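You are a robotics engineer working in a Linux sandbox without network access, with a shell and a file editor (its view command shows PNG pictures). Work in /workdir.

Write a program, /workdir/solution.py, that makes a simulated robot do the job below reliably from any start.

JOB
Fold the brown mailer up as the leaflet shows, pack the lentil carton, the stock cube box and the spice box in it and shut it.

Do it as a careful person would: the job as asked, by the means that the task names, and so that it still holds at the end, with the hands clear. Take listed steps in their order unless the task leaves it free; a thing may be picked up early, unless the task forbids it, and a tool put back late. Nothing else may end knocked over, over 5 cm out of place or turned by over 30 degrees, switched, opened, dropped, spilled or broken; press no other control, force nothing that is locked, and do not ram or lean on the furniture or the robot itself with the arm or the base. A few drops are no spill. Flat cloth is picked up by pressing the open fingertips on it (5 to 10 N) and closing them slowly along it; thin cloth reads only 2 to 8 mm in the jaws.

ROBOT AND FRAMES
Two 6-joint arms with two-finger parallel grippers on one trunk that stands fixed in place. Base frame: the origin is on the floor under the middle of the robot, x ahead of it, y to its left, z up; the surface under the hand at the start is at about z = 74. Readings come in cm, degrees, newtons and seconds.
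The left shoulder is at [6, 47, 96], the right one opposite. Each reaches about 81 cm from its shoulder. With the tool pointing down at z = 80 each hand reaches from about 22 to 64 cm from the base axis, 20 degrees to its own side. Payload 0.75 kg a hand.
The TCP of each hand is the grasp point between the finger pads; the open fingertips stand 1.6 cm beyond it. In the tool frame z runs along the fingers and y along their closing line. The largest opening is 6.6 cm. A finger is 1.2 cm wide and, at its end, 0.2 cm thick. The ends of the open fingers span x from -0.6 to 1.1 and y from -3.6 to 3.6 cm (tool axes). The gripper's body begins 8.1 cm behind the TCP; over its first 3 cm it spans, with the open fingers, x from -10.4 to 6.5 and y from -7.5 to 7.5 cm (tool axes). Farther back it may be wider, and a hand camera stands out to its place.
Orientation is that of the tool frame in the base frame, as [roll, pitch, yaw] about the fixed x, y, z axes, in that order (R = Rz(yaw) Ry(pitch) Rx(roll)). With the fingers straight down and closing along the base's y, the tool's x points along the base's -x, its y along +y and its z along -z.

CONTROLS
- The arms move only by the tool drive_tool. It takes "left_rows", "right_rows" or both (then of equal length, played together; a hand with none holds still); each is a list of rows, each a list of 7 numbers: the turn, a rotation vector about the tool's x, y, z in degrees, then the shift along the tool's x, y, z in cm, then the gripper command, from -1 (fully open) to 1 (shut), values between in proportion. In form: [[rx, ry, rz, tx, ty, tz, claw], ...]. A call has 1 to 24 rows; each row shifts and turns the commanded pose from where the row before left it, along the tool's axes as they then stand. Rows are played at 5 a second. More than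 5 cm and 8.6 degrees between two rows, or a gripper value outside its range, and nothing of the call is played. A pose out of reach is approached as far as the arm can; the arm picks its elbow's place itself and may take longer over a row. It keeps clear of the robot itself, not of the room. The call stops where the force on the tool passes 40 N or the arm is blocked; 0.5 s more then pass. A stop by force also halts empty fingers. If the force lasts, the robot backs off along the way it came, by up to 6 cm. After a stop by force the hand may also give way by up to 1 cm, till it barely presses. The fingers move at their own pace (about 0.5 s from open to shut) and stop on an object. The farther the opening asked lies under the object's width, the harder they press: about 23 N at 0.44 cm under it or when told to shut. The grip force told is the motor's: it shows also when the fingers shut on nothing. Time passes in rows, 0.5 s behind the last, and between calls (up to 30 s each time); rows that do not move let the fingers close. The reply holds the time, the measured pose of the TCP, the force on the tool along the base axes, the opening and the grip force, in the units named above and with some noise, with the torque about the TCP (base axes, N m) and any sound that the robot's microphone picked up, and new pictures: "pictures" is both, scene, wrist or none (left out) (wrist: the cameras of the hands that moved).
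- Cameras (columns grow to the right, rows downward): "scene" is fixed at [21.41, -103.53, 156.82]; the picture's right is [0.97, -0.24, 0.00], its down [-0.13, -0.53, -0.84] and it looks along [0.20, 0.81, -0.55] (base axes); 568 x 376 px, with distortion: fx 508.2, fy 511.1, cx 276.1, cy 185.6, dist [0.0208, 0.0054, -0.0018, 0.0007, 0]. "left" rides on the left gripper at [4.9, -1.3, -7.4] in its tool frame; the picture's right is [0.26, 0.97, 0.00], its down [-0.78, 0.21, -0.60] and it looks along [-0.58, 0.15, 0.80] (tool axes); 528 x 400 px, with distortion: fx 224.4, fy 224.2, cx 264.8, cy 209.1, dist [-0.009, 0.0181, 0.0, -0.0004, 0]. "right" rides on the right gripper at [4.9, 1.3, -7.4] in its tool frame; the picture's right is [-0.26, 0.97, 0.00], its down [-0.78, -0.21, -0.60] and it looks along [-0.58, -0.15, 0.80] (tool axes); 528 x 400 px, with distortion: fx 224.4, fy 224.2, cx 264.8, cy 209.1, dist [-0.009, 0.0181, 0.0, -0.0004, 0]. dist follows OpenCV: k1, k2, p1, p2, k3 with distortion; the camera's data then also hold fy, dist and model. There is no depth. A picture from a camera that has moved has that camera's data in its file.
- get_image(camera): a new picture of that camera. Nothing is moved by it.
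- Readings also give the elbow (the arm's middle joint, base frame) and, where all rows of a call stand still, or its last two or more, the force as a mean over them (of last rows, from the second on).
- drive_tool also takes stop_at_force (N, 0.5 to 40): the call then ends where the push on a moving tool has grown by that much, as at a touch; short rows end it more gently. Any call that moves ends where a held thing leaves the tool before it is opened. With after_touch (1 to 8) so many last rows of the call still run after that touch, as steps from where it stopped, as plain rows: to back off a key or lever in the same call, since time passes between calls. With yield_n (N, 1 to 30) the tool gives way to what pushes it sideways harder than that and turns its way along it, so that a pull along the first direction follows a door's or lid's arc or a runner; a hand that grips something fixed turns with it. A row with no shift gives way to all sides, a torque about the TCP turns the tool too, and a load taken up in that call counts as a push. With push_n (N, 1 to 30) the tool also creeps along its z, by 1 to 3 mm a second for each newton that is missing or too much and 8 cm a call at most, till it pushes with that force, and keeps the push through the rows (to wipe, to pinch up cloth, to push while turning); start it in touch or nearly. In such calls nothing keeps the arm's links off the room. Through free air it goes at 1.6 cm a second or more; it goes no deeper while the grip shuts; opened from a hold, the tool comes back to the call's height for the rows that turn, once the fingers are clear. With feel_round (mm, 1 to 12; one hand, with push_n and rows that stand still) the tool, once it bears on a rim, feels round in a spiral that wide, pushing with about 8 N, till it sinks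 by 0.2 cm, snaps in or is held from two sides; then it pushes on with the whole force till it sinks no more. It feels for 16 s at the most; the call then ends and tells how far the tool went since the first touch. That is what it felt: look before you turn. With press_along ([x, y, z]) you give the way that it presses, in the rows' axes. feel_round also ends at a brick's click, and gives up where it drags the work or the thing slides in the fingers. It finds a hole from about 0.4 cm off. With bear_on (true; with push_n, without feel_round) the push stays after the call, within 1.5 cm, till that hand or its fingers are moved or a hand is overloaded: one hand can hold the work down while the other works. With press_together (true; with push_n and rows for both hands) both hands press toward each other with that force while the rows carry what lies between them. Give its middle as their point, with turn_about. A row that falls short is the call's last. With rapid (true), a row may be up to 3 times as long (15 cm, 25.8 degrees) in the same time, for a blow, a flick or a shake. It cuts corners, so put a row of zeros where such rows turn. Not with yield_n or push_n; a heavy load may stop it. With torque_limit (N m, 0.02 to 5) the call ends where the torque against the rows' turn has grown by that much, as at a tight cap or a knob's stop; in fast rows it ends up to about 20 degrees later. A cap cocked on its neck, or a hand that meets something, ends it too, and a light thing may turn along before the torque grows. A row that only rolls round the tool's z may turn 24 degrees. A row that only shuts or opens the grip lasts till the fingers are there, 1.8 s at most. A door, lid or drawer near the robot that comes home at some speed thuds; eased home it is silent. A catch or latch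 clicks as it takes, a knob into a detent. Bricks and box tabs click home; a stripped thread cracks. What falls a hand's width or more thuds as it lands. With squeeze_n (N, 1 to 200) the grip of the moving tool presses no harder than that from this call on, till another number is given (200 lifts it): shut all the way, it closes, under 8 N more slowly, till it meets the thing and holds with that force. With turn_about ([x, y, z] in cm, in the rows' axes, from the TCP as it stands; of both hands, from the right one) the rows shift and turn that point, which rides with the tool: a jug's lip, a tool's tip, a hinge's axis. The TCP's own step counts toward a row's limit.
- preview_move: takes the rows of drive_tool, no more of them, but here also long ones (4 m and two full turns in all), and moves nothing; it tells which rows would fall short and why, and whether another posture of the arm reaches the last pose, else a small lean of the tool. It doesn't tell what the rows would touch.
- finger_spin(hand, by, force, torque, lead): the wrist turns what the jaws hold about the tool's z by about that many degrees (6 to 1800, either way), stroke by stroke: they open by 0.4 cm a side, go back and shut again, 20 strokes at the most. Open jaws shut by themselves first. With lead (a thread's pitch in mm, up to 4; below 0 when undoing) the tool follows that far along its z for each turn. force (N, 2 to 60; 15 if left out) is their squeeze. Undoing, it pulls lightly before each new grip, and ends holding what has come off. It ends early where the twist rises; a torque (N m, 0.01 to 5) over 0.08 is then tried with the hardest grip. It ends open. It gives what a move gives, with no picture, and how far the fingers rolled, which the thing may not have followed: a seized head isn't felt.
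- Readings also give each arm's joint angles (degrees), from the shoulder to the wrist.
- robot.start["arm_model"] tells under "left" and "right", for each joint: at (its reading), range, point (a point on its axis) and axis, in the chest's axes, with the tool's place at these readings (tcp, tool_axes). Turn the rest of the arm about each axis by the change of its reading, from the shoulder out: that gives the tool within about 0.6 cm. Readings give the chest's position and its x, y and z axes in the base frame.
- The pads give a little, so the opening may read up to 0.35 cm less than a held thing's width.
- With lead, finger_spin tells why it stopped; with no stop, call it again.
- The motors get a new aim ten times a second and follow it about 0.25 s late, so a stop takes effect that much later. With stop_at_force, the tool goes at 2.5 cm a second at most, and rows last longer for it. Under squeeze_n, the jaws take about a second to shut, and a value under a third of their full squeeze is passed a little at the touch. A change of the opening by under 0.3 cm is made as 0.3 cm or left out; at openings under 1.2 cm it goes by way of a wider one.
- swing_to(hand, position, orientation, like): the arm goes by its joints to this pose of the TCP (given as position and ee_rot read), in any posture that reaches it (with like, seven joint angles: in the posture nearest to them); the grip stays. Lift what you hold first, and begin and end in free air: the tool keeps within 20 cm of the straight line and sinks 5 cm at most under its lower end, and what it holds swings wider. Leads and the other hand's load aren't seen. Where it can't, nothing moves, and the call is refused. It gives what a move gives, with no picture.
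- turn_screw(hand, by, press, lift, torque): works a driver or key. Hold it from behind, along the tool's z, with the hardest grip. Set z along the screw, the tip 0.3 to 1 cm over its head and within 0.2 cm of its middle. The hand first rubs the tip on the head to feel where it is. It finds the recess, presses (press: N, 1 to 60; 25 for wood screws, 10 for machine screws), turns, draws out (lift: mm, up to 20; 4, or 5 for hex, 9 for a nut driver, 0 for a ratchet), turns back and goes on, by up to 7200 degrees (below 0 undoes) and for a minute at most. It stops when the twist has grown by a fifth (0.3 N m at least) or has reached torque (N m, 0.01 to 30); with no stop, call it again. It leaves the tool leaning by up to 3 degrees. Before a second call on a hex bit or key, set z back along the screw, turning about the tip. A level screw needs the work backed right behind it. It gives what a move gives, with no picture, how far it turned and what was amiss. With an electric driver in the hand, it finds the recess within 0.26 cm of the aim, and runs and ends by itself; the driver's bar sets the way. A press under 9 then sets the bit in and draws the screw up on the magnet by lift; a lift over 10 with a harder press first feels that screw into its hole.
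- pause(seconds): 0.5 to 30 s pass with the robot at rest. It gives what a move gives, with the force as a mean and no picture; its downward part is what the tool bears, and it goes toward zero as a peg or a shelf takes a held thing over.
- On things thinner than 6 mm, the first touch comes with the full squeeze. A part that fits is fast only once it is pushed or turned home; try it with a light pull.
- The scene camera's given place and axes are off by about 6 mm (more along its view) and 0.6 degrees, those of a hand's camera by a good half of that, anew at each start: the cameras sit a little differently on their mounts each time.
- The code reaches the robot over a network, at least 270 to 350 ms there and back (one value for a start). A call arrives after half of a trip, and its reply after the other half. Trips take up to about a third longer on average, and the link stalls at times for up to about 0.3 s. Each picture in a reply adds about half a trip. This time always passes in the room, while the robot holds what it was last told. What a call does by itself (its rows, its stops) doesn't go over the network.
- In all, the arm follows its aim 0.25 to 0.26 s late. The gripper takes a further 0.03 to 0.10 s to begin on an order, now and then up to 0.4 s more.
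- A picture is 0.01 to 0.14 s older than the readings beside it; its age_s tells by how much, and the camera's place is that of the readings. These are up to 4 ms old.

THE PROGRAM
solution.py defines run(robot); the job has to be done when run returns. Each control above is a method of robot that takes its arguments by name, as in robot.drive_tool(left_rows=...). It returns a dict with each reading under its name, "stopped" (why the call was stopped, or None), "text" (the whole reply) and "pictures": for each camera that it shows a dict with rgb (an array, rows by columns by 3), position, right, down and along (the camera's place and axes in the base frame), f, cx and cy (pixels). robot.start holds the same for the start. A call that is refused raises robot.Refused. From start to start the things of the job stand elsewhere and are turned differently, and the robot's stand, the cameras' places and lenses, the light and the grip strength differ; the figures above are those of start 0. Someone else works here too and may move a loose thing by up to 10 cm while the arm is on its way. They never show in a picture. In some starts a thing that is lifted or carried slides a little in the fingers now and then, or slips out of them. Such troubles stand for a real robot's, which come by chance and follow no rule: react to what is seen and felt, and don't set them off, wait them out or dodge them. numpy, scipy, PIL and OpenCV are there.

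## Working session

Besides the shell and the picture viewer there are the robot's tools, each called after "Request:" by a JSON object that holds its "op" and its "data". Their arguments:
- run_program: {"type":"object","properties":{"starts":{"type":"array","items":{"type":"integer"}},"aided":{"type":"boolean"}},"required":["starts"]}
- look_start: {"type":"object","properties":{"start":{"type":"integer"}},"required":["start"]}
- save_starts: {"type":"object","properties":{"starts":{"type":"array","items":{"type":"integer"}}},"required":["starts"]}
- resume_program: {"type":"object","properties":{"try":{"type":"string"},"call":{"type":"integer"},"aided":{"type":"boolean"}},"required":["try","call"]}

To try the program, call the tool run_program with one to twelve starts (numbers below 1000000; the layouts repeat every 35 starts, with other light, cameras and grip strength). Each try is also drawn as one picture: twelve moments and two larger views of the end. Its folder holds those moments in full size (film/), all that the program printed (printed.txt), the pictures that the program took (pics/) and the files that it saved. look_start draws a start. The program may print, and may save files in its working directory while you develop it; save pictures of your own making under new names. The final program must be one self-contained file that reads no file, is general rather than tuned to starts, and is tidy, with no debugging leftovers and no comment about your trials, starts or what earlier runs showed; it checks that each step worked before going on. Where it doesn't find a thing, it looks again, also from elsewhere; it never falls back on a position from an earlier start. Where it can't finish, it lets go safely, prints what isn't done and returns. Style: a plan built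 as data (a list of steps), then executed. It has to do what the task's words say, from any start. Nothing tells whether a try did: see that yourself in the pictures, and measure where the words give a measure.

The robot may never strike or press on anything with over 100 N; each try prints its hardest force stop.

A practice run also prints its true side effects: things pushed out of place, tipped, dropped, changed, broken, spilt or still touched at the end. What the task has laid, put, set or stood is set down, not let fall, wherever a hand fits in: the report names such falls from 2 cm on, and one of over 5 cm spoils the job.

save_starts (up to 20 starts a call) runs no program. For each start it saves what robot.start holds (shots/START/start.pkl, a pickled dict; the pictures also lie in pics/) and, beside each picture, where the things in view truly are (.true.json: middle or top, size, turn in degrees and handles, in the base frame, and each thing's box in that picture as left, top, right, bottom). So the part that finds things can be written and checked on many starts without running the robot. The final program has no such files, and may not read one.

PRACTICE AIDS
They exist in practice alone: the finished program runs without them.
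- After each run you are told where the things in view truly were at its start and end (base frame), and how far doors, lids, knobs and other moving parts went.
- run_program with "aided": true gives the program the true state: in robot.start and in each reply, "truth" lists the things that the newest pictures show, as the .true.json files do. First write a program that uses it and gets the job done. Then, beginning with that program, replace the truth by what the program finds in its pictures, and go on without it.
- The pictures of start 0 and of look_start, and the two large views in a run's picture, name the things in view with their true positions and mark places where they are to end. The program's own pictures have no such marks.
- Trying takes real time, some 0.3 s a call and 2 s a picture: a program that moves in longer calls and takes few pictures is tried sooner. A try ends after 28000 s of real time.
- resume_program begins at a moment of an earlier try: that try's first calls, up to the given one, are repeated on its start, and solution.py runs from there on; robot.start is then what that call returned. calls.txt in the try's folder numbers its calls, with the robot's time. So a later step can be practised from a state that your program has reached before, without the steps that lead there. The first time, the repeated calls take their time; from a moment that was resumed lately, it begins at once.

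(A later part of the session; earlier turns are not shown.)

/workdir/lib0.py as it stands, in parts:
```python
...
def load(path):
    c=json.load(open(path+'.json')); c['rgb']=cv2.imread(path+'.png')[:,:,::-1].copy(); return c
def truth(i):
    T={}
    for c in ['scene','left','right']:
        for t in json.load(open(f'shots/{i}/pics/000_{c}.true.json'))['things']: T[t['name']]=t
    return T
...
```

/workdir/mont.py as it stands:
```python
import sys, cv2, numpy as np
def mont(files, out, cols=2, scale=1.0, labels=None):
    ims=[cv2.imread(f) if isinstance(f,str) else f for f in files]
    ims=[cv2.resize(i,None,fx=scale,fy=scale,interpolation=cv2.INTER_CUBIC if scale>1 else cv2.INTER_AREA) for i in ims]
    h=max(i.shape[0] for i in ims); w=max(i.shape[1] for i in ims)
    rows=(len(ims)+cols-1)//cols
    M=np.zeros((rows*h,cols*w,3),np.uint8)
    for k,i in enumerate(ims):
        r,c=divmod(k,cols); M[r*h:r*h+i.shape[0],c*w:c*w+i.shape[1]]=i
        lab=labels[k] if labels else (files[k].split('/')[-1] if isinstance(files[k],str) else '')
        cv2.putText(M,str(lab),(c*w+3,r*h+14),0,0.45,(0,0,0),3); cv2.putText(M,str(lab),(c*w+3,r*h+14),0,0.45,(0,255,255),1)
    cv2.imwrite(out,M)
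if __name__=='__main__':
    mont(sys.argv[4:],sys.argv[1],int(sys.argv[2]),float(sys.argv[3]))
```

```bash
cd /workdir && cat lib_exp.py dry.py exp.py view.py ov.py lib0.py
```

```text
def hold(cell,hand,p,H=(90,20,0),force=14,w=6.6):
    go(cell,**{hand:[at(cell,hand,(*p,5),H,w),at(cell,hand,(*p,1.1),H)]},settle=0.15)
    go(cell,**{hand:[at(cell,hand,(*p,0.45),H,pace=0.3),at(cell,hand,(*p,0.45),H,push=(0,0,-force))]})
def drag(cell,target,force=3,x=0,w=6.6):
    H=(90,20,0)
    g=lambda *zs,**k:{h:[at(cell,h,(x,-12,z),H,w,**k) for z in zs] for h in HANDS}
    go(cell,**g(7,4)); go(cell,**g(1.0),settle=0.15)
    go(cell,**g(0.45,pace=0.3))
    stay=g(0.45,0.45,0.45,0.45); cell.box=target; end=g(0.45,0.45,0.45,pace=0.8)
    go(cell,**{h:stay[h]+end[h] for h in HANDS},push_n=force); where(cell,'dragged')
    go(cell,**g(4))
    for h in HANDS: cell.swing(h,at(cell,h,(x,-14,8),(90,10,0)).tip)
def nail(cell,hand,edge,heading,roll,W=6.2,rock=42,squeeze=7.5,press=24,side=2):
    d=rot_z(heading)@vec(1,0,0); edge=vec(*edge,0); up=vec(0,0,1); a=cell.arms[hand]
    A=lambda lean:(heading,lean,roll)
    f=1 if posture(*A(0))[:,1]@d<0 else -1
    rear=lambda s,z,lean,**k:at(cell,hand,edge+s*d+z*up,A(lean),W,finger=f,**k)
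    front=lambda s,z,lean,o=W,**k:at(cell,hand,edge+(s+W)*d+z*up,A(lean),o,finger=-f,w=W,**k)
    height=lambda g:a.tip.out([0,-g*SIDE[hand]*a.width/2,0])[2]-TABLE
    m=lambda *g,**k:go(cell,**{hand:list(g)},**k)
    m(rear(-0.9,6,2),rear(-0.9,1,1)); m(front(-0.9,0.9,0),settle=0.15)
    m(front(-0.9,0.3,0,pace=0.3),front(-0.9,0.3,0,push=-9*up)); zf=height(-f)
    m(front(-0.9,zf+0.2,0,pace=0.3),rear(-0.9,zf-0.1,5,pace=0.3),rear(-0.9,zf-0.3,5,push=-9*up)); zr=height(f)
    tilt=np.clip(np.degrees((zf-zr)/W)+0.4,0.5,5)
    m(rear(-0.9,zr+0.05,tilt+1.5,push=-up),rear(0.2,zr+0.05,tilt+1.5,pace=0.25,push=-up))
    P=side*d-press*up; z=zf+0.08
    m(front(0.2,z,tilt,pace=0.2,push=-up),front(0.2,z,tilt,push=-press*up),front(0.2,z,tilt,push=P))
    m(front(0.2,z,tilt,o=0,push=P),squeeze_n=squeeze); out=f'zf {zf:.2f} zr {zr:.2f} tilt {tilt:.1f} | {height(f):.2f} {height(-f):.2f} w {a.width}'
    if a.width>W-0.7 or DRY:
        m(front(0.2,z,-4,o=0,pace=2,push=P),front(0.2,z+0.1,-rock,o=0,pace=2,push=P-3*up))
    if a.width<W-0.7: print('  nail',out,a.width,a.force)
    t=cell.planned_tip(hand); w=min(6.6,a.width+0.6)
    m(Goal(t,w),Goal(Frame(t.p+0.5*up,t.R),w,0.5),squeeze_n=200)
    m(Goal(Frame(t.p+1.5*up-0.6*cell.box.R@sided(hand,d,np.eye(3)).p,t.R),6.6,0.5),front(-0.5,7,0,o=6.6)); show(cell,'off',('scene',hand))
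DRY=False
def fold(g,**a):
    g.angles={k.replace('_',' '):v for k,v in a.items()}; return g
def swing(cell,hand,wall,top=160,skew0=28,K=0.5,dwell=0):
    other='right' if hand=='left' else 'left'
    sg=1 if wall=='back' else -1; ear=f'right {wall} ear'; u=3.0
    grip=lambda skew:Frame((sg*(5.9+u),-10.4,0.15),tool_axes((-sg*sind(skew),cosd(skew),0),(-sg,0,0)))
    alpha=lambda t:np.interp(t,(0,10,85,100,160),(50,50,0,-3,-42))
    def pose(t): return panel_frames({wall:t,ear:alpha(t)})[ear]@grip(np.interp(t,(10,60),(skew0,28)))
    def force(t,peak):
        M=max(0,K*(t-max(0,0.55*(peak-12)))); F=M/3.6
        A=np.interp(t,(0,20,70,90,120,160),(0,4,6,10,12,4))
        return F*vec(-sg*sind(t),0,cosd(t))-A*vec(sg*cosd(t),0,sind(t))
    def G(t,peak=None,W=0,**k): p=pose(t); return fold(at(cell,hand,p.p,p.R,W,push=force(t,peak or t),**k),**{wall:t,f'{hand} {wall} ear':alpha(t)})
    R=pose(0).R; f=1 if R[2,1]<0 else -1
    E=lambda y,z,W=4,**k:at(cell,hand,(sg*(5.9+u),y,z),R,W,finger=f,**k)
    m=lambda *g,**k:go(cell,**{hand:list(g)},**k)
    m(at(cell,hand,(0,-26,16),(60,0,0))); 
    cell.swing(hand,at(cell,hand,(sg*6,-21,14),R).tip,-1)
    m(E(-16.6,6),E(-16.6,1.5)); m(E(-16,0.8,pace=0.4),settle=0.15); show(cell,'pre',(hand,),False)
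    m(E(-11,0.8,pace=0.7))
    m(E(-10.8,0.9,3,pace=0.1),E(-10.6,0.9,2,pace=0.1),E(-10.4,0.9,1,pace=0.1),G(0,W=1,pace=0.3),settle=0.2); m(G(0),squeeze_n=200); show(cell,'in',(hand,),False)
    last=0
    for th in (45,98):
        if m(*[G(t,pace=1.2) for t in np.linspace(last,th,6)[1:]]): return
        last=th
    a=cell.arms[other]; t=cell.planned_tip(other)
    go(cell,**{other:[Goal(t),Goal(Frame(t.p+(0,0,2),t.R)),at(cell,other,(-2-sg,-7,7),(80,25,0)),at(cell,other,(-4,-24,11),(90,15,0))]})
    for th in (98,130,top):
        if th>last and m(*[G(t,pace=1.2) for t in np.linspace(last,th,6)[1:]]): return
        last=th
    show(cell,'top',('scene',),False)
    if dwell and not DRY: cell.take(cell.robot.pause(seconds=dwell)); show(cell,'top',('scene',),False)
    m(*[G(t,top,pace=1.5) for t in np.linspace(last,85,8)[1:]])
    p=pose(85); g=at(cell,hand,p.p,p.R,0); m(g); m(Goal(g.tip,3)); m(Goal(g.tip.nudged([0,0,-9,0,0,0]),3)); show(cell,'rel',('scene',hand))
    cell.angles.update({wall:80,f'{hand} {wall} ear':0})
    m(Goal(Frame(cell.planned_tip(hand).p+(0,4*SIDE[hand],4),cell.planned_tip(hand).R))); cell.swing(hand,at(cell,hand,(-2,-20,14),(90,10,0)).tip)
def lift_off(cell,hand,*then):
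    t=cell.planned_tip(hand)
    return go(cell,**{hand:[Goal(t),Goal(Frame(t.p+(0,0,1.5),t.R)),*then]})
OTHER={'left':'right','right':'left'}
def ear_in(cell,hand,wall,top=140,dwell=2,u=2.6,r=4.0):
    sg=1 if wall=='back' else -1; ear=f'right {wall} ear'; W=cell.angles[wall]
    head=lambda a:np.interp(a,(0,90,140,170),(100,88,72,64) if sg>0 else (85,90,102,114))
    def G(a,off=0.3,r=r,**k):
        p=panel_frames({wall:W,ear:a})[ear].out((sg*(5.9+u),-9.5-r,-off))
        return fold(at(cell,hand,p,(head(a),54,0),0,**k),**{f'{hand} {wall} ear':a})
    m=lambda *g,**k:go(cell,**{hand:list(g)},**k)
    a0=cell.angles.get(f'{hand} {wall} ear',-10)
    g=G(a0,1.6 if a0<40 else 3,r+3*(a0<40)); m(Goal(Frame(g.tip.p+(0,0,6),g.tip.R),0),g,G(a0,1.3),*[G(a,pace=1.0) for a in np.linspace(a0,top,9)])
    if dwell and not DRY: cell.take(cell.robot.pause(seconds=dwell)); show(cell,'ear',('scene',hand),False)
    m(*[G(a,pace=1.5) for a in np.linspace(top,60,5)[1:]],fold(G(55,1.5),**{f'{hand} {wall} ear':70}),at(cell,hand,(sg*3,-17,9),(90,45,0)))
    show(cell,'eared',('scene',hand))
def roll(cell,hand,x=-3.3,stops=(),press=8):
    o=OTHER[hand]; m=lambda *g,**k:go(cell,**{hand:list(g)},**k)
    def S(t):
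        say(cell)
        if not DRY and t in stops: where(cell,t,(hand,)); show(cell,t,('scene',hand),False)
    R=posture(90,55,90); f=np.sign(-R[2,1])
    def spot(b,t,i,r,off=0.1): return panel_frames({'right outer':b,'right top':t,'right inner':i})['right inner'].out((0,-16.32-r,-off))
    def tag(g,b,t,i): return fold(g,**{f'{hand} outer':b,f'{hand} top':t,f'{hand} inner':i})
    A=lambda y,z,**k:at(cell,hand,(0,y,z),R,5,finger=f,**k)
    Q=lambda b,t,i,**k:tag(A(*spot(b,t,i,3.6)[1:],**k),b,t,i)
    U=lambda y,z,w,lam=55,**k:at(cell,hand,(x,y,z),rot_y(-np.interp(lam,(28,48),(13,0)))@posture(90,lam,90),w,finger=-f,**k)
    m(A(-23.5,7),A(-23.5,1.8)); m(A(-23,0.75,pace=0.4),settle=0.15)
    m(A(-20.0,0.75,pace=0.6)); S('under')
    m(*[Q(*a,pace=1) for a in ((10,12,12),(22,12,12),(40,12,12),(64,16,16))]); S('lift')
    m(Q(40,11,11),tag(A(-22,5.5),30,1,16),A(-23,7)); S('rest')
    m(U(-23,6.5,0),tag(U(-19,6.0,0),30,1,16),tag(U(-14.5,7,0,pace=1),55,1,16),tag(U(-11.5,7.6,0,pace=0.8),76,2,18),tag(U(-10.6,7.8,1.5,pace=0.8),84,2,18)); S('half')
    m(tag(U(-9.4,7.9,2.5,pace=0.5),90,5,25),tag(U(-8.4,7.6,3.0,pace=0.5),90,15,45),tag(U(-7.9,6.6,3.7,pace=0.4),90,30,60),tag(U(-7.9,5.6,3.7,pace=0.3,push=(0,0,-press)),90,90,30)); S('held')
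    def V(y,z,lam,a,**k): return tag(U(y,z,(y+10.0)/cosd(lam),lam,**k),90,80,a-80)
    m(V(-7.9,5.6,55,120),*[V(y,z,lam,a,pace=1) for y,z,lam,a in ((-7.5,5.2,48,122),(-7.0,4.8,40,123),(-6.5,4.4,30,125),(-6.0,3.9,20,127),(-5.7,3.3,10,130),(-5.6,2.7,0,134))]); S('over')
    m(*[V(y,z,0,a,pace=1) for y,z,a in ((-5.8,2.1,140),(-6.1,1.5,146),(-6.5,1.1,153),(-6.9,1.0,157),(-7.3,1.0,161),(-7.7,1.2,165),(-8.1,1.4,169),(-8.5,1.7,173),(-8.9,2.0,178))]); S('near')
    t=cell.planned_tip(hand); m(Goal(t,0),squeeze_n=12); S('shut')
    low=Frame(t.p-(0,0,0.7),t.R); m(Goal(low,0,0.15,(0,0,-15))); S('slid')
    m(Goal(low,0)); m(Goal(low,1.5),squeeze_n=200); S('o1')
def say(cell): pass
def side(lam): return posture(90,lam,np.interp(lam,(22,30,37,45,50),(-90,-75,-55,-25,0)))

def seat(cell,x=-2.0,F=18):
    m=lambda *g,**k:go(cell,**{h:[f(h) for f in g] for h in HANDS},**k)
    P=lambda y,z,**k:(lambda h:at(cell,h,(x,y,z),(90,35,0),0,**k))
    m(lambda h:Goal(Frame(cell.planned_tip(h).p+(0,0,6.5),cell.planned_tip(h).R)),lambda h:at(cell,h,(-3.5,-16,9),(90,35,90)),P(-14,9),P(-8.5,7.2),P(-8.5,5.7,pace=0.3),P(-8.5,5.7,push=(0,0,-F))); say(cell)
    if not DRY: where(cell,'seat'); show(cell,'seat',('scene',*HANDS),False)
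    m(P(-8.5,5.7),P(-8.5,7.2,pace=0.4),P(-13,10)); say(cell); show(cell,'seated',('scene',*HANDS))
def wing_in(cell,hand,top=170,s=4.4,r=3.4,l0=2,M=11):
    head=lambda a:np.interp(a,(0,90,140,170),(105,88,72,62))
    def G(a,off=0.3,r=r,load=1,**k):
        F=load*M/r; l=l0+F*cosd(a)*s/2.4
        fr=panel_frames({'back':90,'lid':l,'right wing':a})['right wing']
        return fold(at(cell,hand,fr.out((11.7+s,-8.72-r,-off)),(head(a),54,0),0,push=F*fr.R[:,2],**k),lid=l,**{f'{hand} wing':max(a,0)})
    m=lambda *g,**k:go(cell,**{hand:list(g)},**k)
    m(at(cell,hand,(4,-21,13),(100,54,0),0),G(0,2.2,r+4,0),G(0,2.0,load=0),G(0,load=0,pace=1),*[G(a,pace=1.0) for a in np.linspace(12,60,4)]); show(cell,'w60',('scene',),False); where(cell)
    m(*[G(a,pace=1.0) for a in np.linspace(60,top,7)])
    if not DRY: cell.take(cell.robot.pause(seconds=1)); show(cell,'wing',('scene',hand),False); where(cell)
    m(*[G(a,load=max(0,(a-95)/(top-95)),pace=1.5) for a in np.linspace(top,80,5)[1:]],fold(G(70,1.5,load=0),**{f'{hand} wing':90}),at(cell,hand,(0,-18,12),(90,45,0)))
    show(cell,'winged',('scene',hand))
def flap_in(cell,hand,top=116,skew=63,cam=1):
    grip=Frame((23.18+3.0,-4.6,0.15),tool_axes((-cosd(skew),sind(skew),0),(cam*sind(skew),cam*cosd(skew),0)))
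    def G(l,g,w=0,back=0,**k):
        p=panel_frames(dict(back=89,lid=l,flap=g))['flap']@grip.nudged([0,0,-back,0,0,0])
        return fold(at(cell,hand,p.p,p.R,w,**k),lid=l,flap=g)
    m=lambda *g,**k:go(cell,**{hand:list(g)},**k)
    cell.swing(hand,G(0,0,back=8).tip); m(G(0,0,5,back=8),G(0,0,5)); show(cell,'pre',('scene',hand),False); m(G(0,0)); P=(1.2,0,0)
    m(*[G(min(g/3,3),g,push=P,pace=1.5) for g in np.linspace(0,top,9)[1:]]); show(cell,'flap',('scene',hand),False)
    m(*[G(2,g,pace=1.5) for g in np.linspace(top,62,5)[1:]]); m(G(2,62,3)); m(G(2,62,3,back=6)); show(cell,'flapped',('scene',hand))
def shut(cell,hand,y=-1.0,lam=58,l0=2,g0=60):
    def G(l,g,a=3,b=3,gap=0,off=0,P=None,**k):
        fr=panel_frames(dict(back=90,lid=l,flap=g))
        p,q=fr['flap'].out((23.18+a,y,-0.15-off)),fr['lid'].out((23.18-b,y,-0.15-gap)); d=q-p
        R=rot_y(-np.degrees(np.arctan2(d[2],d[0])))@posture(90,lam,180)
        es,en=fr['lid'].R[:,0],fr['lid'].R[:,2]
        push=np.zeros(3) if P is None else -P[0]*es+P[1]*en
        return fold(at(cell,hand,(p+q)/2+0.5*R[:,0],R,min(6.6,np.linalg.norm(d)),push=push,**k),lid=l,flap=g)
    m=lambda *g,**k:go(cell,**{hand:list(g)},**k)
    def S(t): show(cell,t,('scene',hand),False); where(cell,t,(hand,))
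    A=4.3; g=G(l0,g0,A,0,1.2,1); m(Goal(Frame(g.tip.p+(0,0,3),g.tip.R),g.opening),g); S('pre')
    def bend(g,b,gap):
        N=0.31*(g-g0)/A; return G(l0+N*(11.48*cosd(g)+A)/1.8,g,A,b,gap,P=(N*sind(g),N*cosd(g)),pace=0.7)
    m(*[bend(*x) for x in ((g0,0.3,1.2),(75,1,1.3),(88,1.8,1.3),(100,2.4,1.0),(114,3,0.4))]); S('bent')
    A=3.0
    m(*[G(l,114,A,3,P=(3,1.2),pace=1) for l in (l0+8,20,28)]); S('l28')
    m(*[G(l,114,A,3,P=(p,1.5),pace=0.8) for l,p in ((36,2.5),(44,2),(52,1.5),(58,1.5))]); S('l58')
    m(*[G(l,g,A,3,P=(1.5,1.8),pace=0.5) for l,g in ((63,114),(68,113),(72,111))]); S('l72')
    R=cell.box.R.T@cell.planned_tip(hand).R; R=sided(hand,(0,0,0),R).R; f=np.sign(R[0,1])
    def T(l,off=0.15,tilt=22,**k):
        Q=R if tilt is None else rot_y(-tilt)@posture(90,lam,180)
        return fold(at(cell,hand,panel_frames(dict(back=90,lid=l))['lid'].out((23.18-3,y,-off))+0.5*Q[:,0],Q,6,finger=f,**k),lid=min(l,90),flap=np.interp(l,(70,90),(104,90)))
    m(T(72,tilt=None)); S('let'); m(T(80,pace=0.5,tilt=28),T(87,pace=0.5),T(90,pace=0.5,push=(0,0,-4))); S('home')
    m(T(90,1,pace=0.4),T(90,6)); show(cell,'shut',('scene',hand))
import pickle,sys,numpy as np
src=open('solution.py').read(); G={'__name__':'sol'}; exec(src,G); globals().update({k:v for k,v in G.items() if not k.startswith('__')})
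from scipy.spatial import cKDTree
def fresh(i=14):
    st=pickle.load(open(f'shots/{i}/start.pkl','rb'))
    class R: start=st; Refused=Exception
    c=Cell(R); c.box=on_table(33,0,0); return c
def reach(c,hand,goal,seeds=None):
    a=c.arms[hand]; best=None
    for roll in (0,-90,90):
        s=a.rest.copy(); s[5]=np.clip(s[5]+roll,*a.limits[5])
        j,m=a.joints_for(goal.tip,s)
        if best is None or m<best[1]-0.01: best=(j,m)
    j,m=best
    return j,m,np.minimum(j-a.limits[:,0],a.limits[:,1]-j).min()
def boxpts(x,y,z,d=0.8):
    g=np.stack(np.meshgrid(*[np.linspace(a,b,int(abs(b-a)/d)+2) for a,b in (x,y,z)],indexing='ij'),-1)
    m=np.ones(g.shape[:3],bool); m[1:-1,1:-1,1:-1]=False; return g[m]
def gripper(hand,w):
    "point clouds in the tool frame"
    s=-SIDE[hand]; sh=[]
    for f in (-1,1):
        for d in np.arange(1.5,8.1,0.6):
            for x in np.linspace(-0.1-0.34*d,0.9+0.21*d,4):
                for y in (0.09*d,0.42*d): sh.append((x,f*(w/2+y),1.68-d))
    return dict(shank=np.array(sh),rail=boxpts((-3.2,3.2),(-7.5,7.5),(-8.1,-12.5)),cam=boxpts((3.2,6.5),(s*1.3-2.3,s*1.3+2.3),(-7,-11)),
        stalk=boxpts((-10.4,-3),(-1.2,1.2),(-8.1,-11)),wrist=boxpts((-3.2,3.2),(-3.2,3.2),(-12.5,-24),1.3))
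_g=np.stack(np.meshgrid(np.arange(-12,29,0.4),np.arange(-22.4,22.5,0.4)),-1).reshape(-1,2)
PP={n:np.c_[_g[in_panel(n,_g)],np.full(in_panel(n,_g).sum(),0.15)] for n in PANELS}
def clearance(cell,tips,angles,box):
    out={}; fr=panel_frames(angles); P=np.concatenate([box.out(fr[n].out(PP[n])) for n in PANELS]); N=np.concatenate([[n]*len(PP[n]) for n in PANELS]); T=cKDTree(P); allp={}
    for h,(tip,w) in tips.items():
        tool=tip@TIP.inverse(); allp[h]=[]
        for k,p in gripper(h,w).items():
            p=tool.out(p); allp[h].append(p); d,i=T.query(p); j=d.argmin()
            out[f'{h[0]}.{k}-{N[i[j]]}']=d[j]+(0.6 if k=='shank' else -0.15)
            out[f'{h[0]}.{k}-table']=p[:,2].min()-TABLE+(0.6 if k=='shank' else 0)
            out[f'{h[0]}.{k}-platform']=np.maximum(p[:,0]-16.5,p[:,2]-84.3).min()+0.8
            out[f'{h[0]}.{k}-marble']=min(np.hypot(np.maximum(np.hypot(p[:,0]-40,p[:,1]+37)-8,0),np.maximum(p[:,2]-77,0)).min(),np.hypot(np.maximum(np.hypot(p[:,0]-40,p[:,1]+37)-3.5,0),np.maximum(p[:,2]-83,0)).min())
    out['hands']=cKDTree(np.concatenate(allp['left'])).query(np.concatenate(allp['right']))[0].min()-1.5
    return out
def dry(verbose=False,fn=None,cell=None):
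    st=pickle.load(open('shots/14/start.pkl','rb'))
    class R: start=st; Refused=Exception
    cell=cell or (restore(R,STATE) if STATE else fresh())
    for a in cell.arms.values(): a.joints=a.aim
    cell.true={}; sample=cell.sample_paths; last={}
    def sample_paths(paths):
        rows=sample(paths); worst={}; marks=[getattr(g,'angles',None) for g in max(paths.values(),key=len)]; goals=max(paths.values(),key=len); hand=max(paths,key=lambda h:len(paths[h]))
        k=0; ang=dict(cell.angles)
        for i in range(len(rows[hand])):
            atgoal=k<len(goals) and np.linalg.norm(rows[hand][i][0].p-goals[k].tip.p)<1e-6
            if marks[min(k,len(goals)-1)] is not None:
                if atgoal: ang.update(marks[k])
                else: continue
            k+=atgoal
            tips={h:(rows[h][i][:2] if h in rows else (cell.planned_tip(h),cell.arms[h].opening)) for h in HANDS}
            for n,d in clearance(cell,tips,ang,cell.box).items():
                if d<worst.get(n,(1.0,))[0]: worst[n]=(d,k)
        last['w']=' '.join(f'{n}:{d:.1f}@{k}' for n,(d,k) in worst.items()); cell.angles=ang
        return rows
    def play(commands,**o):
        for h,fr in commands.items():
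            a=cell.arms[h]; a.joints=a.aim; a.opening=a.width=fr[-1][1]
            j=a.aim; mg=np.minimum(j-a.limits[:,0],a.limits[:,1]-j).min()
            if verbose or mg<5 or last.get('w') or abs(j[4])<10 or j[2]>155: print('  dry',h[0],len(fr),'j',j.round(0).astype(int),'tip',cell.box.into(a.tip.p),last.pop('w',''))
    cell.robot=R; R.swing_to=lambda **k:{}
    cell.play=play; cell.sample_paths=sample_paths; cell.settle=lambda *a:None
    G['show']=lambda *a,**k:{}; G['checkpoint']=lambda *a:None; G['where']=lambda *a,**k:None; G['survey']=lambda c:None
    G['print']=lambda *a,**k:None; G['DRY']=True
    try: (fn or experiment)(cell); print('dry ok')
    except Failed as e: print('FAILED',e)
if __name__=='__main__' and len(sys.argv)>1: dry(sys.argv[1]=='v')
def configs(c,hand,goals,label=''):
    "joint ranges along a path for both wrist branches, without limits"
    a=c.arms[hand]; lim=a.limits.copy(); a.limits=np.array([[-999,999]]*6,float); a.limits[1:3]=lim[1:3]
    best=None
    for j4 in (0,60,-60):
        s=a.rest.copy(); s[3]=j4
        j,m=a.joints_for(goals[0].tip,s)
        if best is None or m<best[1]-0.01: best=(j,m)
    j0=best[0]
    for flip in (0,1):
        j=j0.copy()
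        if flip: j[3]+=180; j[4]*=-1; j[5]+=180
        J=[];miss=0
        for g0,g1 in zip([goals[0]]+goals[:-1],goals):
            for sh in (0.25,0.5,0.75,1):
                j,m=a.joints_for(g0.tip.toward(g1.tip,sh),j); J.append(j); miss=max(miss,m)
        J=np.array(J)
        for k in (3,5): J[:,k]-=360*np.round((J[:,k].max()+J[:,k].min())/720)
        mg=np.minimum(J-lim[:,0],lim[:,1]-J).min()
        print(label,'j5' ,'+' if J[0,4]>0 else '-',' '.join(f"{lo:.0f}..{hi:.0f}" for lo,hi in zip(J.min(0),J.max(0))),f'miss {miss:.1f} margin {mg:.0f} sing {abs(J[:,4]).min():.0f}')
    a.limits=lim
def experiment(cell):
    cell.swing('right',at(cell,'right',(3,-12,24),(90,58,180)).tip)
    shut(cell,'right',l0=1,g0=60)
    if not DRY: cell.take(cell.robot.pause(seconds=10)); show(cell,'later')
# view.py run [filter...] : montage of logged pictures, scene cropped round the work
import sys,pickle,glob,numpy as np,cv2
from mont import mont
d=sorted(glob.glob('runs/*'))[-1] if sys.argv[1]=='last' else glob.glob(f'runs/{int(sys.argv[1]):03d}_*')[0]
L=pickle.load(open(d+'/log.pkl','rb'))
sel=sys.argv[2:]
ims=[];labs=[]
for i,l in enumerate(L):
    if sel and not any(s==l['tag'] or s==l['tag']+':'+l['cam'] or s==l['cam'] for s in sel): continue
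    im=np.ascontiguousarray(np.asarray(l['data']['rgb'],np.uint8)[:,:,::-1])
    im=cv2.resize(im[95:315,130:380],(400,352),interpolation=cv2.INTER_CUBIC) if l['cam']=='scene' else cv2.resize(im,(400,303),interpolation=cv2.INTER_AREA)
    ims.append(im); labs.append(l['tag']+':'+l['cam'])
mont(ims,'v/a.png',min(len(ims),4 if len(ims)>6 else 3),1.0,labs); print(d,len(ims))
# ov.py run tag[:cam]... : logged pictures with the model (true angles, gauge) drawn over them
import sys,pickle,glob,numpy as np,cv2
from mont import mont
src=open('solution.py').read(); G={'__name__':'sol'}; exec(src,G); globals().update({k:v for k,v in G.items() if not k.startswith('__')})
d=sorted(glob.glob('runs/*'))[-1] if sys.argv[1]=='last' else glob.glob(f'runs/{int(sys.argv[1]):03d}_*')[0]
L=pickle.load(open(d+'/log.pkl','rb')); sel=sys.argv[2:]; ims=[];labs=[]
for i,l in enumerate(L):
    if not any(s==l['tag'] or s==l['tag']+':'+l['cam'] or s==str(i) for s in sel): continue
    T={}
    for m in L[max(0,i-2):i+3]:
        if m['tag']==l['tag']: T.update(m['truth'])
    ang={k:90 for k in PANELS if k!='floor' and 'wing' not in k and k not in('lid','flap')}
    ang.update({v:T['brown mailer '+k]['now'] for k,v in LONG.items() if 'brown mailer '+k in T})
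    box=Frame(*l['gauge'])@true_box(T); pic=Picture(l['data'],Frame(*l['frame'])); S=3 if l['cam']=='scene' else 1.5
    im=cv2.resize(np.ascontiguousarray(np.asarray(l['data']['rgb'],np.uint8)[:,:,::-1]),None,fx=S,fy=S,interpolation=cv2.INTER_CUBIC)
    im=(255*(im/255.)**0.7).astype(np.uint8)
    fr=panel_frames(ang)
    for n in PANELS:
        o=np.c_[PANELS[n][3],np.full(len(PANELS[n][3]),0.15)]; o=np.concatenate([np.linspace(a,b,8) for a,b in zip(o,np.roll(o,-1,0))])
        px=pic.project(box.out(fr[n].out(o))); px=px[px[:,0]>-900]
        if len(px): cv2.polylines(im,[((px+0.5)*S).astype(np.int32)],True,(0,255,0) if 'wing' in n else (255,0,0),1)
    for h,(p,R,w) in l['tips'].items():
        for s in (-1,1): cv2.circle(im,tuple(((pic.project(p+s*w/2*R[:,1])+0.5)*S).astype(int).tolist()),3,(0,0,255),-1)
    if l['cam']=='scene': im=im[95*3:295*3,130*3:394*3]
    print(i,l['tag'],{h:box.into(t[0]) for h,t in l['tips'].items()})
    ims.append(im); labs.append(l['tag']+':'+l['cam'])
mont(ims,'v/a.png',2,1.0,labs)
import numpy as np, cv2, pickle, json
from scipy.spatial.transform import Rotation as Rot
def RPY(r): return Rot.from_euler('xyz',r,degrees=True).as_matrix()
def Rz(a): return Rot.from_euler('z',a,degrees=True).as_matrix()
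def Ry(a): return Rot.from_euler('y',a,degrees=True).as_matrix()
def Rx(a): return Rot.from_euler('x',a,degrees=True).as_matrix()
DOWN=np.diag([-1.,1,-1])
def camR(c):
    R=np.array([c['right'],c['down'],c['along']],float).T
    u,s,vt=np.linalg.svd(R); return u@vt
def proj(c,P,R=None,p=None):
    R=camR(c) if R is None else R; p=np.array(c['position']) if p is None else p
    Q=(np.asarray(P,float)-p)@R
    x=Q[...,0]/Q[...,2]; y=Q[...,1]/Q[...,2]; k1,k2,p1,p2,k3=c['dist']; r2=x*x+y*y
    d=1+k1*r2+k2*r2*r2
    return np.stack([c['f']*(x*d+2*p1*x*y+p2*(r2+2*x*x))+c['cx'], c['fy']*(y*d+p1*(r2+2*y*y)+2*p2*x*y)+c['cy']],-1)
def ray(c,uv):
    K=np.array([[c['f'],0,c['cx']],[0,c['fy'],c['cy']],[0,0,1]])
    n=cv2.undistortPoints(np.array(uv,float).reshape(-1,1,2),K,np.array(c['dist'],float)).reshape(-1,2)
    return np.c_[n,np.ones(len(n))]
def onplane(c,uv,z):
    d=ray(c,uv)@camR(c).T; p=np.array(c['position']); return p+d*((z-p[2])/d[:,2])[:,None]
def load(path):
    c=json.load(open(path+'.json')); c['rgb']=cv2.imread(path+'.png')[:,:,::-1].copy(); return c
def truth(i):
    T={}
    for c in ['scene','left','right']:
        for t in json.load(open(f'shots/{i}/pics/000_{c}.true.json'))['things']: T[t['name']]=t
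    return T
def rv(v): return Rot.from_rotvec(v).as_matrix()
def logR(R): return Rot.from_matrix(R).as_rotvec()
class Kin:
    def __init__(s,m,chest=np.array([0,0,96.])):
        k=[0,1,3,4,5,6]
        s.at=np.array(m['at'])[k]; s.rng=np.array(m['range'])[k]; s.pt=np.array(m['point'])[k]+chest
        s.ax=np.array(m['axis'])[k]; s.ax/=np.linalg.norm(s.ax,axis=1)[:,None]
        s.tcp=np.array(m['tcp'])+chest; u,_,vt=np.linalg.svd(np.array(m['tool_axes']).T); s.R0=u@vt
    def fk(s,q,full=False):
        R=np.eye(3); t=np.zeros(3); P=[];A=[]
        for a,p,d in zip(s.ax,s.pt,np.radians(q-s.at)):
            P.append(R@p+t); A.append(R@a); r=cv2.Rodrigues(a*d)[0]; t=t+R@(p-r@p); R=R@r
        p=R@s.tcp+t
        return (p,R@s.R0,np.array(P),np.array(A)) if full else (p,R@s.R0)
    def ik(s,p,R,q=None):
        q=s.at.copy() if q is None else np.array(q,float)
        for i in range(80):
            p1,R1,P,A=s.fk(q,True); e=np.r_[p-p1,20*cv2.Rodrigues(R@R1.T)[0].ravel()]
            if np.linalg.norm(e)<0.01: break
            J=np.r_[np.cross(A,p1-P).T,20*A.T]
            dq=np.degrees(np.linalg.solve(J.T@J+1.0*np.eye(6),J.T@e)); dq*=min(1,15/np.abs(dq).max())
            q=np.clip(q+dq,s.rng[:,0],s.rng[:,1])
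        return q,np.linalg.norm(e)
```

View /workdir/start0/pics/000_scene.png

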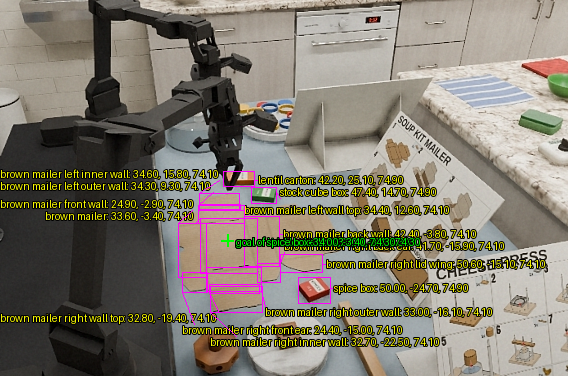

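```bash
cd /workdir && cat shots/0/pics/000_scene.true.json | python3 -c "
import json,sys
d=json.load(sys.stdin)
for t in d['things']:
    if not t['name'].startswith('brown mailer '): print(t)
print({k:v for k,v in d.items() if k!='things'})
" ; python3 -c "
from lib0 import *
for i in range(35):
    T=truth(i); m=T['brown mailer']
    print(i,np.round(m['centre'][:2],0),round(m['yaw']+90),*[f\"{n[:5]} {np.round(T[n]['centre'][:2],0)} {T[n]['yaw']+90:.0f}\" for n in T if any(k in n for k in ('lentil','stock','spice'))])
"; ls runs | tail -3; cat t7.py | head -30
```

```text
{'name': 'brown mailer', 'centre': [33.6, -3.4, 74.1], 'size': [19.6, 11.8, 0.3], 'yaw': -93.0, 'tilt': 0, 'foot_top_z': [74.0, 74.3], 'box': [200, 218, 257, 273]}
{'name': 'lentil carton', 'centre': [42.2, 25.1, 74.9], 'size': [5.0, 9.0, 1.8], 'yaw': -101.0, 'tilt': 0, 'foot_top_z': [74.0, 75.8], 'box': [223, 171, 254, 186]}
{'name': 'stock cube box', 'centre': [47.4, 14.7, 74.9], 'size': [4.5, 6.5, 1.8], 'yaw': -113.0, 'tilt': 0, 'foot_top_z': [74.0, 75.8], 'box': [251, 187, 276, 203]}
{'name': 'spice box', 'centre': [50.0, -24.7, 74.9], 'size': [4.5, 5.5, 1.8], 'yaw': -76.0, 'tilt': 0, 'foot_top_z': [74.0, 75.8], 'box': [298, 277, 330, 303]}
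{'time_s': 0.0}
0 [34. -3.] -3 lenti [42. 25.] -11 stock [47. 15.] -23 spice [ 50. -25.] 14
1 [31. -2.] 22 lenti [44. 28.] 1 stock [53. 22.] 2 spice [ 54. -16.] -36
2 [29. -0.] 18 lenti [53. 27.] -8 stock [59. 17.] 17 spice [ 57. -25.] 6
3 [36. -8.] 24 lenti [42. 26.] 30 stock [47. 18.] -1 spice [ 54. -24.] 7
4 [33.  5.] -19 lenti [49. 28.] -6 stock [52. 17.] 14 spice [ 42. -19.] -20
5 [29. -3.] 15 lenti [49. 31.] -6 stock [55. 21.] 3 spice [ 55. -13.] 33
6 [30.  1.] 16 lenti [42. 24.] -23 stock [52. 22.] 4 spice [59. -8.] 10
7 [31.  7.] -19 lenti [50. 28.] -16 stock [53. 19.] -2 spice [ 63. -10.] -8
8 [37. -6.] 8 lenti [52. 29.] -19 stock [50. 15.] 19 spice [ 55. -25.] 13
9 [34. -4.] 9 lenti [41. 28.] 33 stock [47. 18.] 35 spice [ 55. -20.] 35
10 [34.  0.] -5 lenti [39. 27.] 23 stock [51. 20.] -21 spice [ 51. -30.] 17
11 [33.  0.] -22 lenti [39. 28.] 34 stock [55. 18.] 22 spice [ 50. -24.] -34
12 [34. -8.] 8 lenti [41. 31.] 4 stock [55. 14.] 23 spice [ 59. -24.] -1
13 [30. -3.] 24 lenti [40. 29.] -2 stock [62. 11.] 14 spice [ 48. -25.] 20
14 [31. -5.] 1 lenti [48. 31.] -18 stock [53. 22.] -11 spice [ 52. -26.] 12
15 [33. -7.] 28 lenti [42. 31.] 37 stock [42. 18.] -9 spice [ 57. -23.] 15
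16 [29. -2.] -18 lenti [48. 29.] -6 stock [61. 17.] 19 spice [ 56. -24.] 11
17 [29.  2.] -10 lenti [48. 27.] 13 stock [54. 17.] -4 spice [ 56. -20.] 5
18 [30. -5.] 25 lenti [42. 26.] 0 stock [51. 20.] -2 spice [ 50. -14.] -2
19 [31. -2.] -10 lenti [39. 33.] -7 stock [47. 21.] -21 spice [ 52. -24.] -27
20 [33. -6.] 7 lenti [50. 29.] -16 stock [50. 18.] -9 spice [ 51. -26.] -4
21 [30. -0.] -3 lenti [41. 32.] 17 stock [46. 22.] 30 spice [ 49. -26.] 11
22 [35. -4.] 9 lenti [50. 31.] -29 stock [52. 21.] -16 spice [ 52. -25.] -12
23 [34. -0.] -8 lenti [47. 31.] -21 stock [48. 21.] 29 spice [ 57. -25.] 21
24 [33. -8.] 21 lenti [49. 31.] 7 stock [52. 15.] 28 spice [ 56. -24.] -5
25 [35. -2.] 26 lenti [52. 31.] 29 stock [55. 21.] 3 spice [ 56. -25.] -6
26 [35.  4.] -4 lenti [44. 28.] -21 stock [54. 23.] -19 spice [ 41. -23.] -14
27 [31. -1.] 11 lenti [46. 29.] -21 stock [55. 19.] 10 spice [ 45. -20.] 22
28 [33.  7.] -19 lenti [43. 33.] 17 stock [55. 22.] -20 spice [ 61. -12.] 17
29 [35.  2.] -5 lenti [43. 32.] -11 stock [49. 20.] -24 spice [ 56. -23.] 17
30 [31.  0.] -23 lenti [42. 26.] -26 stock [55. 19.] 24 spice [ 52. -24.] -37
31 [34. -4.] -2 lenti [49. 30.] 11 stock [56. 17.] 1 spice [ 53. -26.] -4
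32 [33. -4.] 0 lenti [46. 32.] 33 stock [54. 18.] 19 spice [ 60. -19.] 29
33 [34. -9.] 13 lenti [46. 31.] -15 stock [61. 12.] 8 spice [ 49. -25.] 2
34 [36.  2.] -9 lenti [42. 32.] -29 stock [54. 24.] -1 spice [ 58. -22.] 8
051_start14
052_start14
053_start14
from dry import *
from mont import mont
import json
ims=[]
for i in range(35):
    st=pickle.load(open(f'shots/{i}/start.pkl','rb'))
    for cam in ('left','right'):
        rgb=np.asarray(st['pictures'][cam]['rgb'],np.uint8)
        for t in json.load(open(f'shots/{i}/pics/000_{cam}.true.json'))['things']:
            if t['name'] in ('lentil carton','spice box') and 'box' in t:
                l,tp,r,b=map(int,t['box'])
                if min(l,tp)>8 and r<520 and b<390 and r-l>30: 
                    c=rgb[tp-8:b+8,l-8:r+8]; 
                    if (c.max(2)<70).mean()<0.15:
                        hsv=cv2.cvtColor(c,cv2.COLOR_RGB2HSV_FULL).astype(float); h=(hsv[...,0]*360/256+60)%360-60
                        hh=cv2.applyColorMap(np.clip(h*6,0,255).astype(np.uint8),cv2.COLORMAP_JET); hh[hsv[...,1]<45]=0
                        ims+=[cv2.resize(c[...,::-1],(130,110)),cv2.resize(hh,(130,110))]
print(len(ims)); mont(ims[:60],'v/a.png',10,1.0,['']*60)
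# card hues
import glob
for run in (44,52):
    L=pickle.load(open(glob.glob(f'runs/{run:03d}_*')[0]+'/log.pkl','rb'))
    for l in L[:8]:
        if l['cam']=='scene': continue
        hsv=cv2.cvtColor(np.asarray(l['data']['rgb'],np.uint8),cv2.COLOR_RGB2HSV_FULL).astype(float); h=hsv[...,0]*360/256
        for lo,hi in ((0.2,0.35),(0.35,0.6),(0.6,1)):
            m=(hsv[...,1]/255>lo)&(hsv[...,1]/255<=hi)&(hsv[...,2]>75)&(h<60)
            if m.sum()>1000: print(f'{lo}:',np.percentile(h[m],(2,50,98)).round(),end=' ')
        print()
```

```bash
cd /workdir && ls runs/049_start14 runs/044_start14; for r in 029 040 043 044 047 048 049 050 052; do echo "== $r"; f=$(ls runs/${r}_start14/*.py 2>/dev/null | head -1); [ -n "$f" ] && sed -n '/^def experiment/,/^STATE=/p' $f | cut -c1-260 | grep -v '^STATE'; done; grep -l "left the tool" runs/*/printed.txt; grep -h "left the tool\|leaves" runs/04*/calls.txt | head
```

```text
runs/044_start14:
calls.txt
film
film.png
log.pkl
pics
printed.txt
solution.py
state_side1.pkl
state_upright.pkl

runs/049_start14:
calls.txt
film
film.png
log.pkl
pics
printed.txt
solution.py
state_seated.pkl
state_side2.pkl
== 029
def experiment(cell):
    L=lambda *a,**k:at(cell,'left',*a,**k); R=lambda *a,**k:at(cell,'right',*a,**k)
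    go(cell,right=[R((-3,-15,9),(45,0,0)),R((0,-19,9),(90,0,90))])
    nail(cell,'right',(0,-21.97),90,90)
    go(cell,right=[R((-8,-13,8),(90,0,90))])
    nail(cell,'right',(-8.6,-15.03),90,90,rock=40)
    go(cell,right=[R((0,-20,12),(90,10,0))],left=[L((0,-20,10),(90,0,90))])
    nail(cell,'left',(0,-21.97),90,90)
    go(cell,left=[L((8,-13,8),(90,0,90))])
    nail(cell,'left',(8.6,-15.03),90,90,rock=37)
    checkpoint(cell,'ear')
    cell.angles={'left inner':15,'right inner':15}
    hold(cell,'right',(-3,0),(70,35,0),w=5,force=20)
    swing(cell,'left','back',top=156,dwell=3)
    for _ in range(2): drag(cell,on_table(42,2,6),x=-2.5,w=5); show(cell,'drag')
    checkpoint(cell,'back')
    go(cell,left=[L((-2,-8,10),(82,15,0))],right=[R((-6,-20,12),(70,10,0))])
    hold(cell,'left',(-1.2,-1),(82,20,0),w=3.6,force=18)
    swing(cell,'right','front',top=156,dwell=3)
    checkpoint(cell,'front')

== 040
def experiment(cell):
    L=lambda *a,**k:at(cell,'left',*a,**k); R=lambda *a,**k:at(cell,'right',*a,**k)
    cell.angles={'left inner':15,'right inner':15}
    hold(cell,'right',(-3,0),(70,35,0),w=5,force=22)
    swing(cell,'left','back',top=158,dwell=25); show(cell,'b',('scene','right'))
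    for _ in range(2): drag(cell,on_table(42,4,4),x=-2.5,w=5); show(cell,'drag')
    checkpoint(cell,'back')
    go(cell,left=[L((-2,-8,10),(82,15,0))],right=[R((-6,-20,12),(70,10,0))])
    hold(cell,'left',(-1.2,-1),(82,20,0),w=3.6,force=22)
    swing(cell,'right','front',top=158,skew0=5,dwell=25); show(cell,'f',('scene','right'))
    checkpoint(cell,'front')

== 043
def experiment(cell):
    L=lambda *a,**k:at(cell,'left',*a,**k); R=lambda *a,**k:at(cell,'right',*a,**k)
    cell.angles.update(back=78,front=80)
    for hand in ('right','left'):
        o=OTHER[hand]
        go(cell,**{o:[at(cell,o,(-1,-8,11),(90,15,0))],hand:[at(cell,hand,(0,-21,12),(90,45,0))]})
        hold(cell,o,(-1.5,-4),(90,20,0),w=3.6,force=14)
        for wall in ('back','front'): ear_in(cell,hand,wall,top=166)
        lift_off(cell,o,at(cell,o,(-1,-6,9),(90,15,0)),at(cell,o,(-1,-20,12),(90,15,0)))
    show(cell,'all',('scene','left','right'))
    checkpoint(cell,'ears')
    if not DRY:
        go(cell,left=[Goal(cell.planned_tip('left'))]); print(cell.reply['text']); print(cell.robot.preview_move(left_rows=[[0,0,0,0,0,0,0]]))

== 044
def experiment(cell):
    L=lambda *a,**k:at(cell,'left',*a,**k); R=lambda *a,**k:at(cell,'right',*a,**k)
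    cell.angles.update(back=76,front=76)
    go(cell,right=[R((-1,-8,11),side(15))],left=[L((-9,-16,12),(90,40,0),0)])
    hold(cell,'right',(-1.8,-4.5),side(18),w=0,force=16)
    H=(75,45,0)
    go(cell,left=[L((-10,-8,8),H),L((-9,-7.5,4.5),H),L((-5.9,-7.5,4.5),H,pace=0.5)]); show(cell,'F',sync=False)
    go(cell,left=[L((-8,-7.5,4.5),H,pace=0.3),L((-9,-16,10),H)])
    H=(100,50,0)
    go(cell,left=[L((12,-19,11),H),L((12,-11.5,11),H),L((5.6,-11.5,11),H,pace=0.5)]); show(cell,'B',sync=False)
    go(cell,left=[L((9.5,-11.5,11),H,pace=0.3),L((10,-19,11),H),L((-1,-22,12),(90,45,90))]); show(cell,'B0',('scene','left'))
    checkpoint(cell,'upright')
    roll(cell,'left',stops=('half','up','near','shut'))
    t=cell.planned_tip('left')
    go(cell,left=[Goal(t,2)]); say(cell); show(cell,'o2',('scene','left'))
    go(cell,left=[Goal(t,4)]); say(cell); show(cell,'o4',('scene','left'))
    checkpoint(cell,'side1')

== 047
def experiment(cell):
    cell.angles.update(back=87,front=86,**{f'{h} {w} ear':90 for h in HANDS for w in ('front','back')})
    roll(cell,'left',stops=('over','near','shut','o2','o4'))
    checkpoint(cell,'side1')

== 048
def experiment(cell):
    L=lambda *a,**k:at(cell,'left',*a,**k); R=lambda *a,**k:at(cell,'right',*a,**k)
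    cell.angles.update({'left top':90,'left inner':90})
    lift_off(cell,'right',R((-2.3,-4.5,8),side(18)),R((-2,-19,12),(90,30,0)))
    t=cell.planned_tip('left'); go(cell,left=[Goal(t,0)]); rel=cell.box.inverse()@t; cell.box=on_table(41.5,9,0)
    go(cell,left=[Goal(cell.box@rel,0,1)],settle=0.1);  go(cell,left=[Goal(cell.box@rel,0,push=(0,0,-8))])
    if not DRY: print((cell.gauge.inverse()@cell.box).p,rotvec((cell.gauge.inverse()@cell.box).R)); show(cell,'moved')
    go(cell,right=[R((0,-23,12),(90,50,90))])
    checkpoint(cell,'before2')
    roll(cell,'right',stops=('held','over','near','shut','o3'))
    go(cell,left=[Goal(cell.planned_tip('left'),0),Goal(cell.planned_tip('left'),3)]); show(cell,'free')
    checkpoint(cell,'side2')
    seat(cell)
    checkpoint(cell,'seated')

== 049
def experiment(cell):
    roll(cell,'right',stops=('near','shut','slid','o1'))
    go(cell,left=[Goal(cell.planned_tip('left'),0),Goal(cell.planned_tip('left'),2)]); show(cell,'free')
    checkpoint(cell,'side2')
    seat(cell)
    checkpoint(cell,'seated')

== 050
def experiment(cell):
    cell.angles={k:90 for k in PANELS if k!='floor' and 'wing' not in k and k not in('lid','flap')}
    P=lambda y,z,**k:{h:[at(cell,h,(-2,y,z),(90,35,0),0,**k)] for h in HANDS}
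    for h in HANDS: cell.swing(h,cell.planned_tip(h))
    go(cell,**P(-8.5,7.2)); go(cell,**P(-8.5,5.8,pace=0.3)); go(cell,**P(-8.5,5.8,push=(0,0,-22))); show(cell,'seat'); go(cell,**P(-8.5,5.8,push=(0,0,-4)))
    cell.box=on_table(38.5,1,0); go(cell,**P(-8.5,5.8,push=(0,0,-4),pace=0.8)); go(cell,**P(-8.5,7.5)); go(cell,**P(-18,12)); show(cell,'moved')
    checkpoint(cell,'moved')
    for hand in HANDS:
        o=OTHER[hand]; H=(0,25,0)
        go(cell,**{o:[at(cell,o,(-5,-12,13),(0,10,0),0),at(cell,o,(-3,-1.5,9),H)]}); hold(cell,o,(-1,-1.5),H,w=0,force=16)
        wing_in(cell,hand)
        lift_off(cell,o,at(cell,o,(-3,-1.5,9),H),at(cell,o,(-7,-12,13),(0,10,0),0),at(cell,o,(-4,-19,13),(90,30,0),0))
    checkpoint(cell,'wings')
    flap_in(cell,'right')
    checkpoint(cell,'flap')
    shut(cell,'right')

== 052
def experiment(cell):
    H=(0,15,180); o='left'
    P=lambda y,z,**k:at(cell,o,(-3.5,y,z),(90,40,0),0,**k)
    go(cell,left=[P(-9,8),P(-8.6,5.9,pace=0.4),P(-8.6,5.9,push=(0,0,-12))]); show(cell,'held')
    flap_in(cell,'right'); lift_off(cell,o,P(-18,12))
    for hand in ('left','right'):
        o=OTHER[hand]
        cell.swing(o,at(cell,o,(-7,-14,13),(30,25,180)).tip)
        go(cell,**{o:[at(cell,o,(-4,-2,8),H,0),at(cell,o,(-1.2,-2,4),H,0),at(cell,o,(-0.3,-2,1.1),H,0)]},settle=0.15)
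        go(cell,**{o:[at(cell,o,(-0.3,-2,0.45),H,pace=0.3),at(cell,o,(-0.3,-2,0.45),H,push=(0,0,-16))]}); show(cell,'held')
        cell.swing(hand,at(cell,hand,(2,-22,15),(100,54,0)).tip)
        wing_in(cell,hand,l0=0)
        lift_off(cell,o,at(cell,o,(-1.2,-2,4),H,0),at(cell,o,(-4,-2,8),H),at(cell,o,(-8,-17,13),(30,25,180),0))
    show(cell,'wings')
    checkpoint(cell,'wings')
    cell.swing('right',at(cell,'right',(3,-12,24),(90,58,180)).tip)
    shut(cell,'right',l0=cell.true.get('lid',2),g0=cell.true.get('flap',60))

runs/017_start14/printed.txt
runs/018_start14/printed.txt
runs/025_start14/printed.txt
runs/041_start14/printed.txt
runs/045_start14/printed.txt
runs/049_start14/printed.txt
runs/052_start14/printed.txt
```

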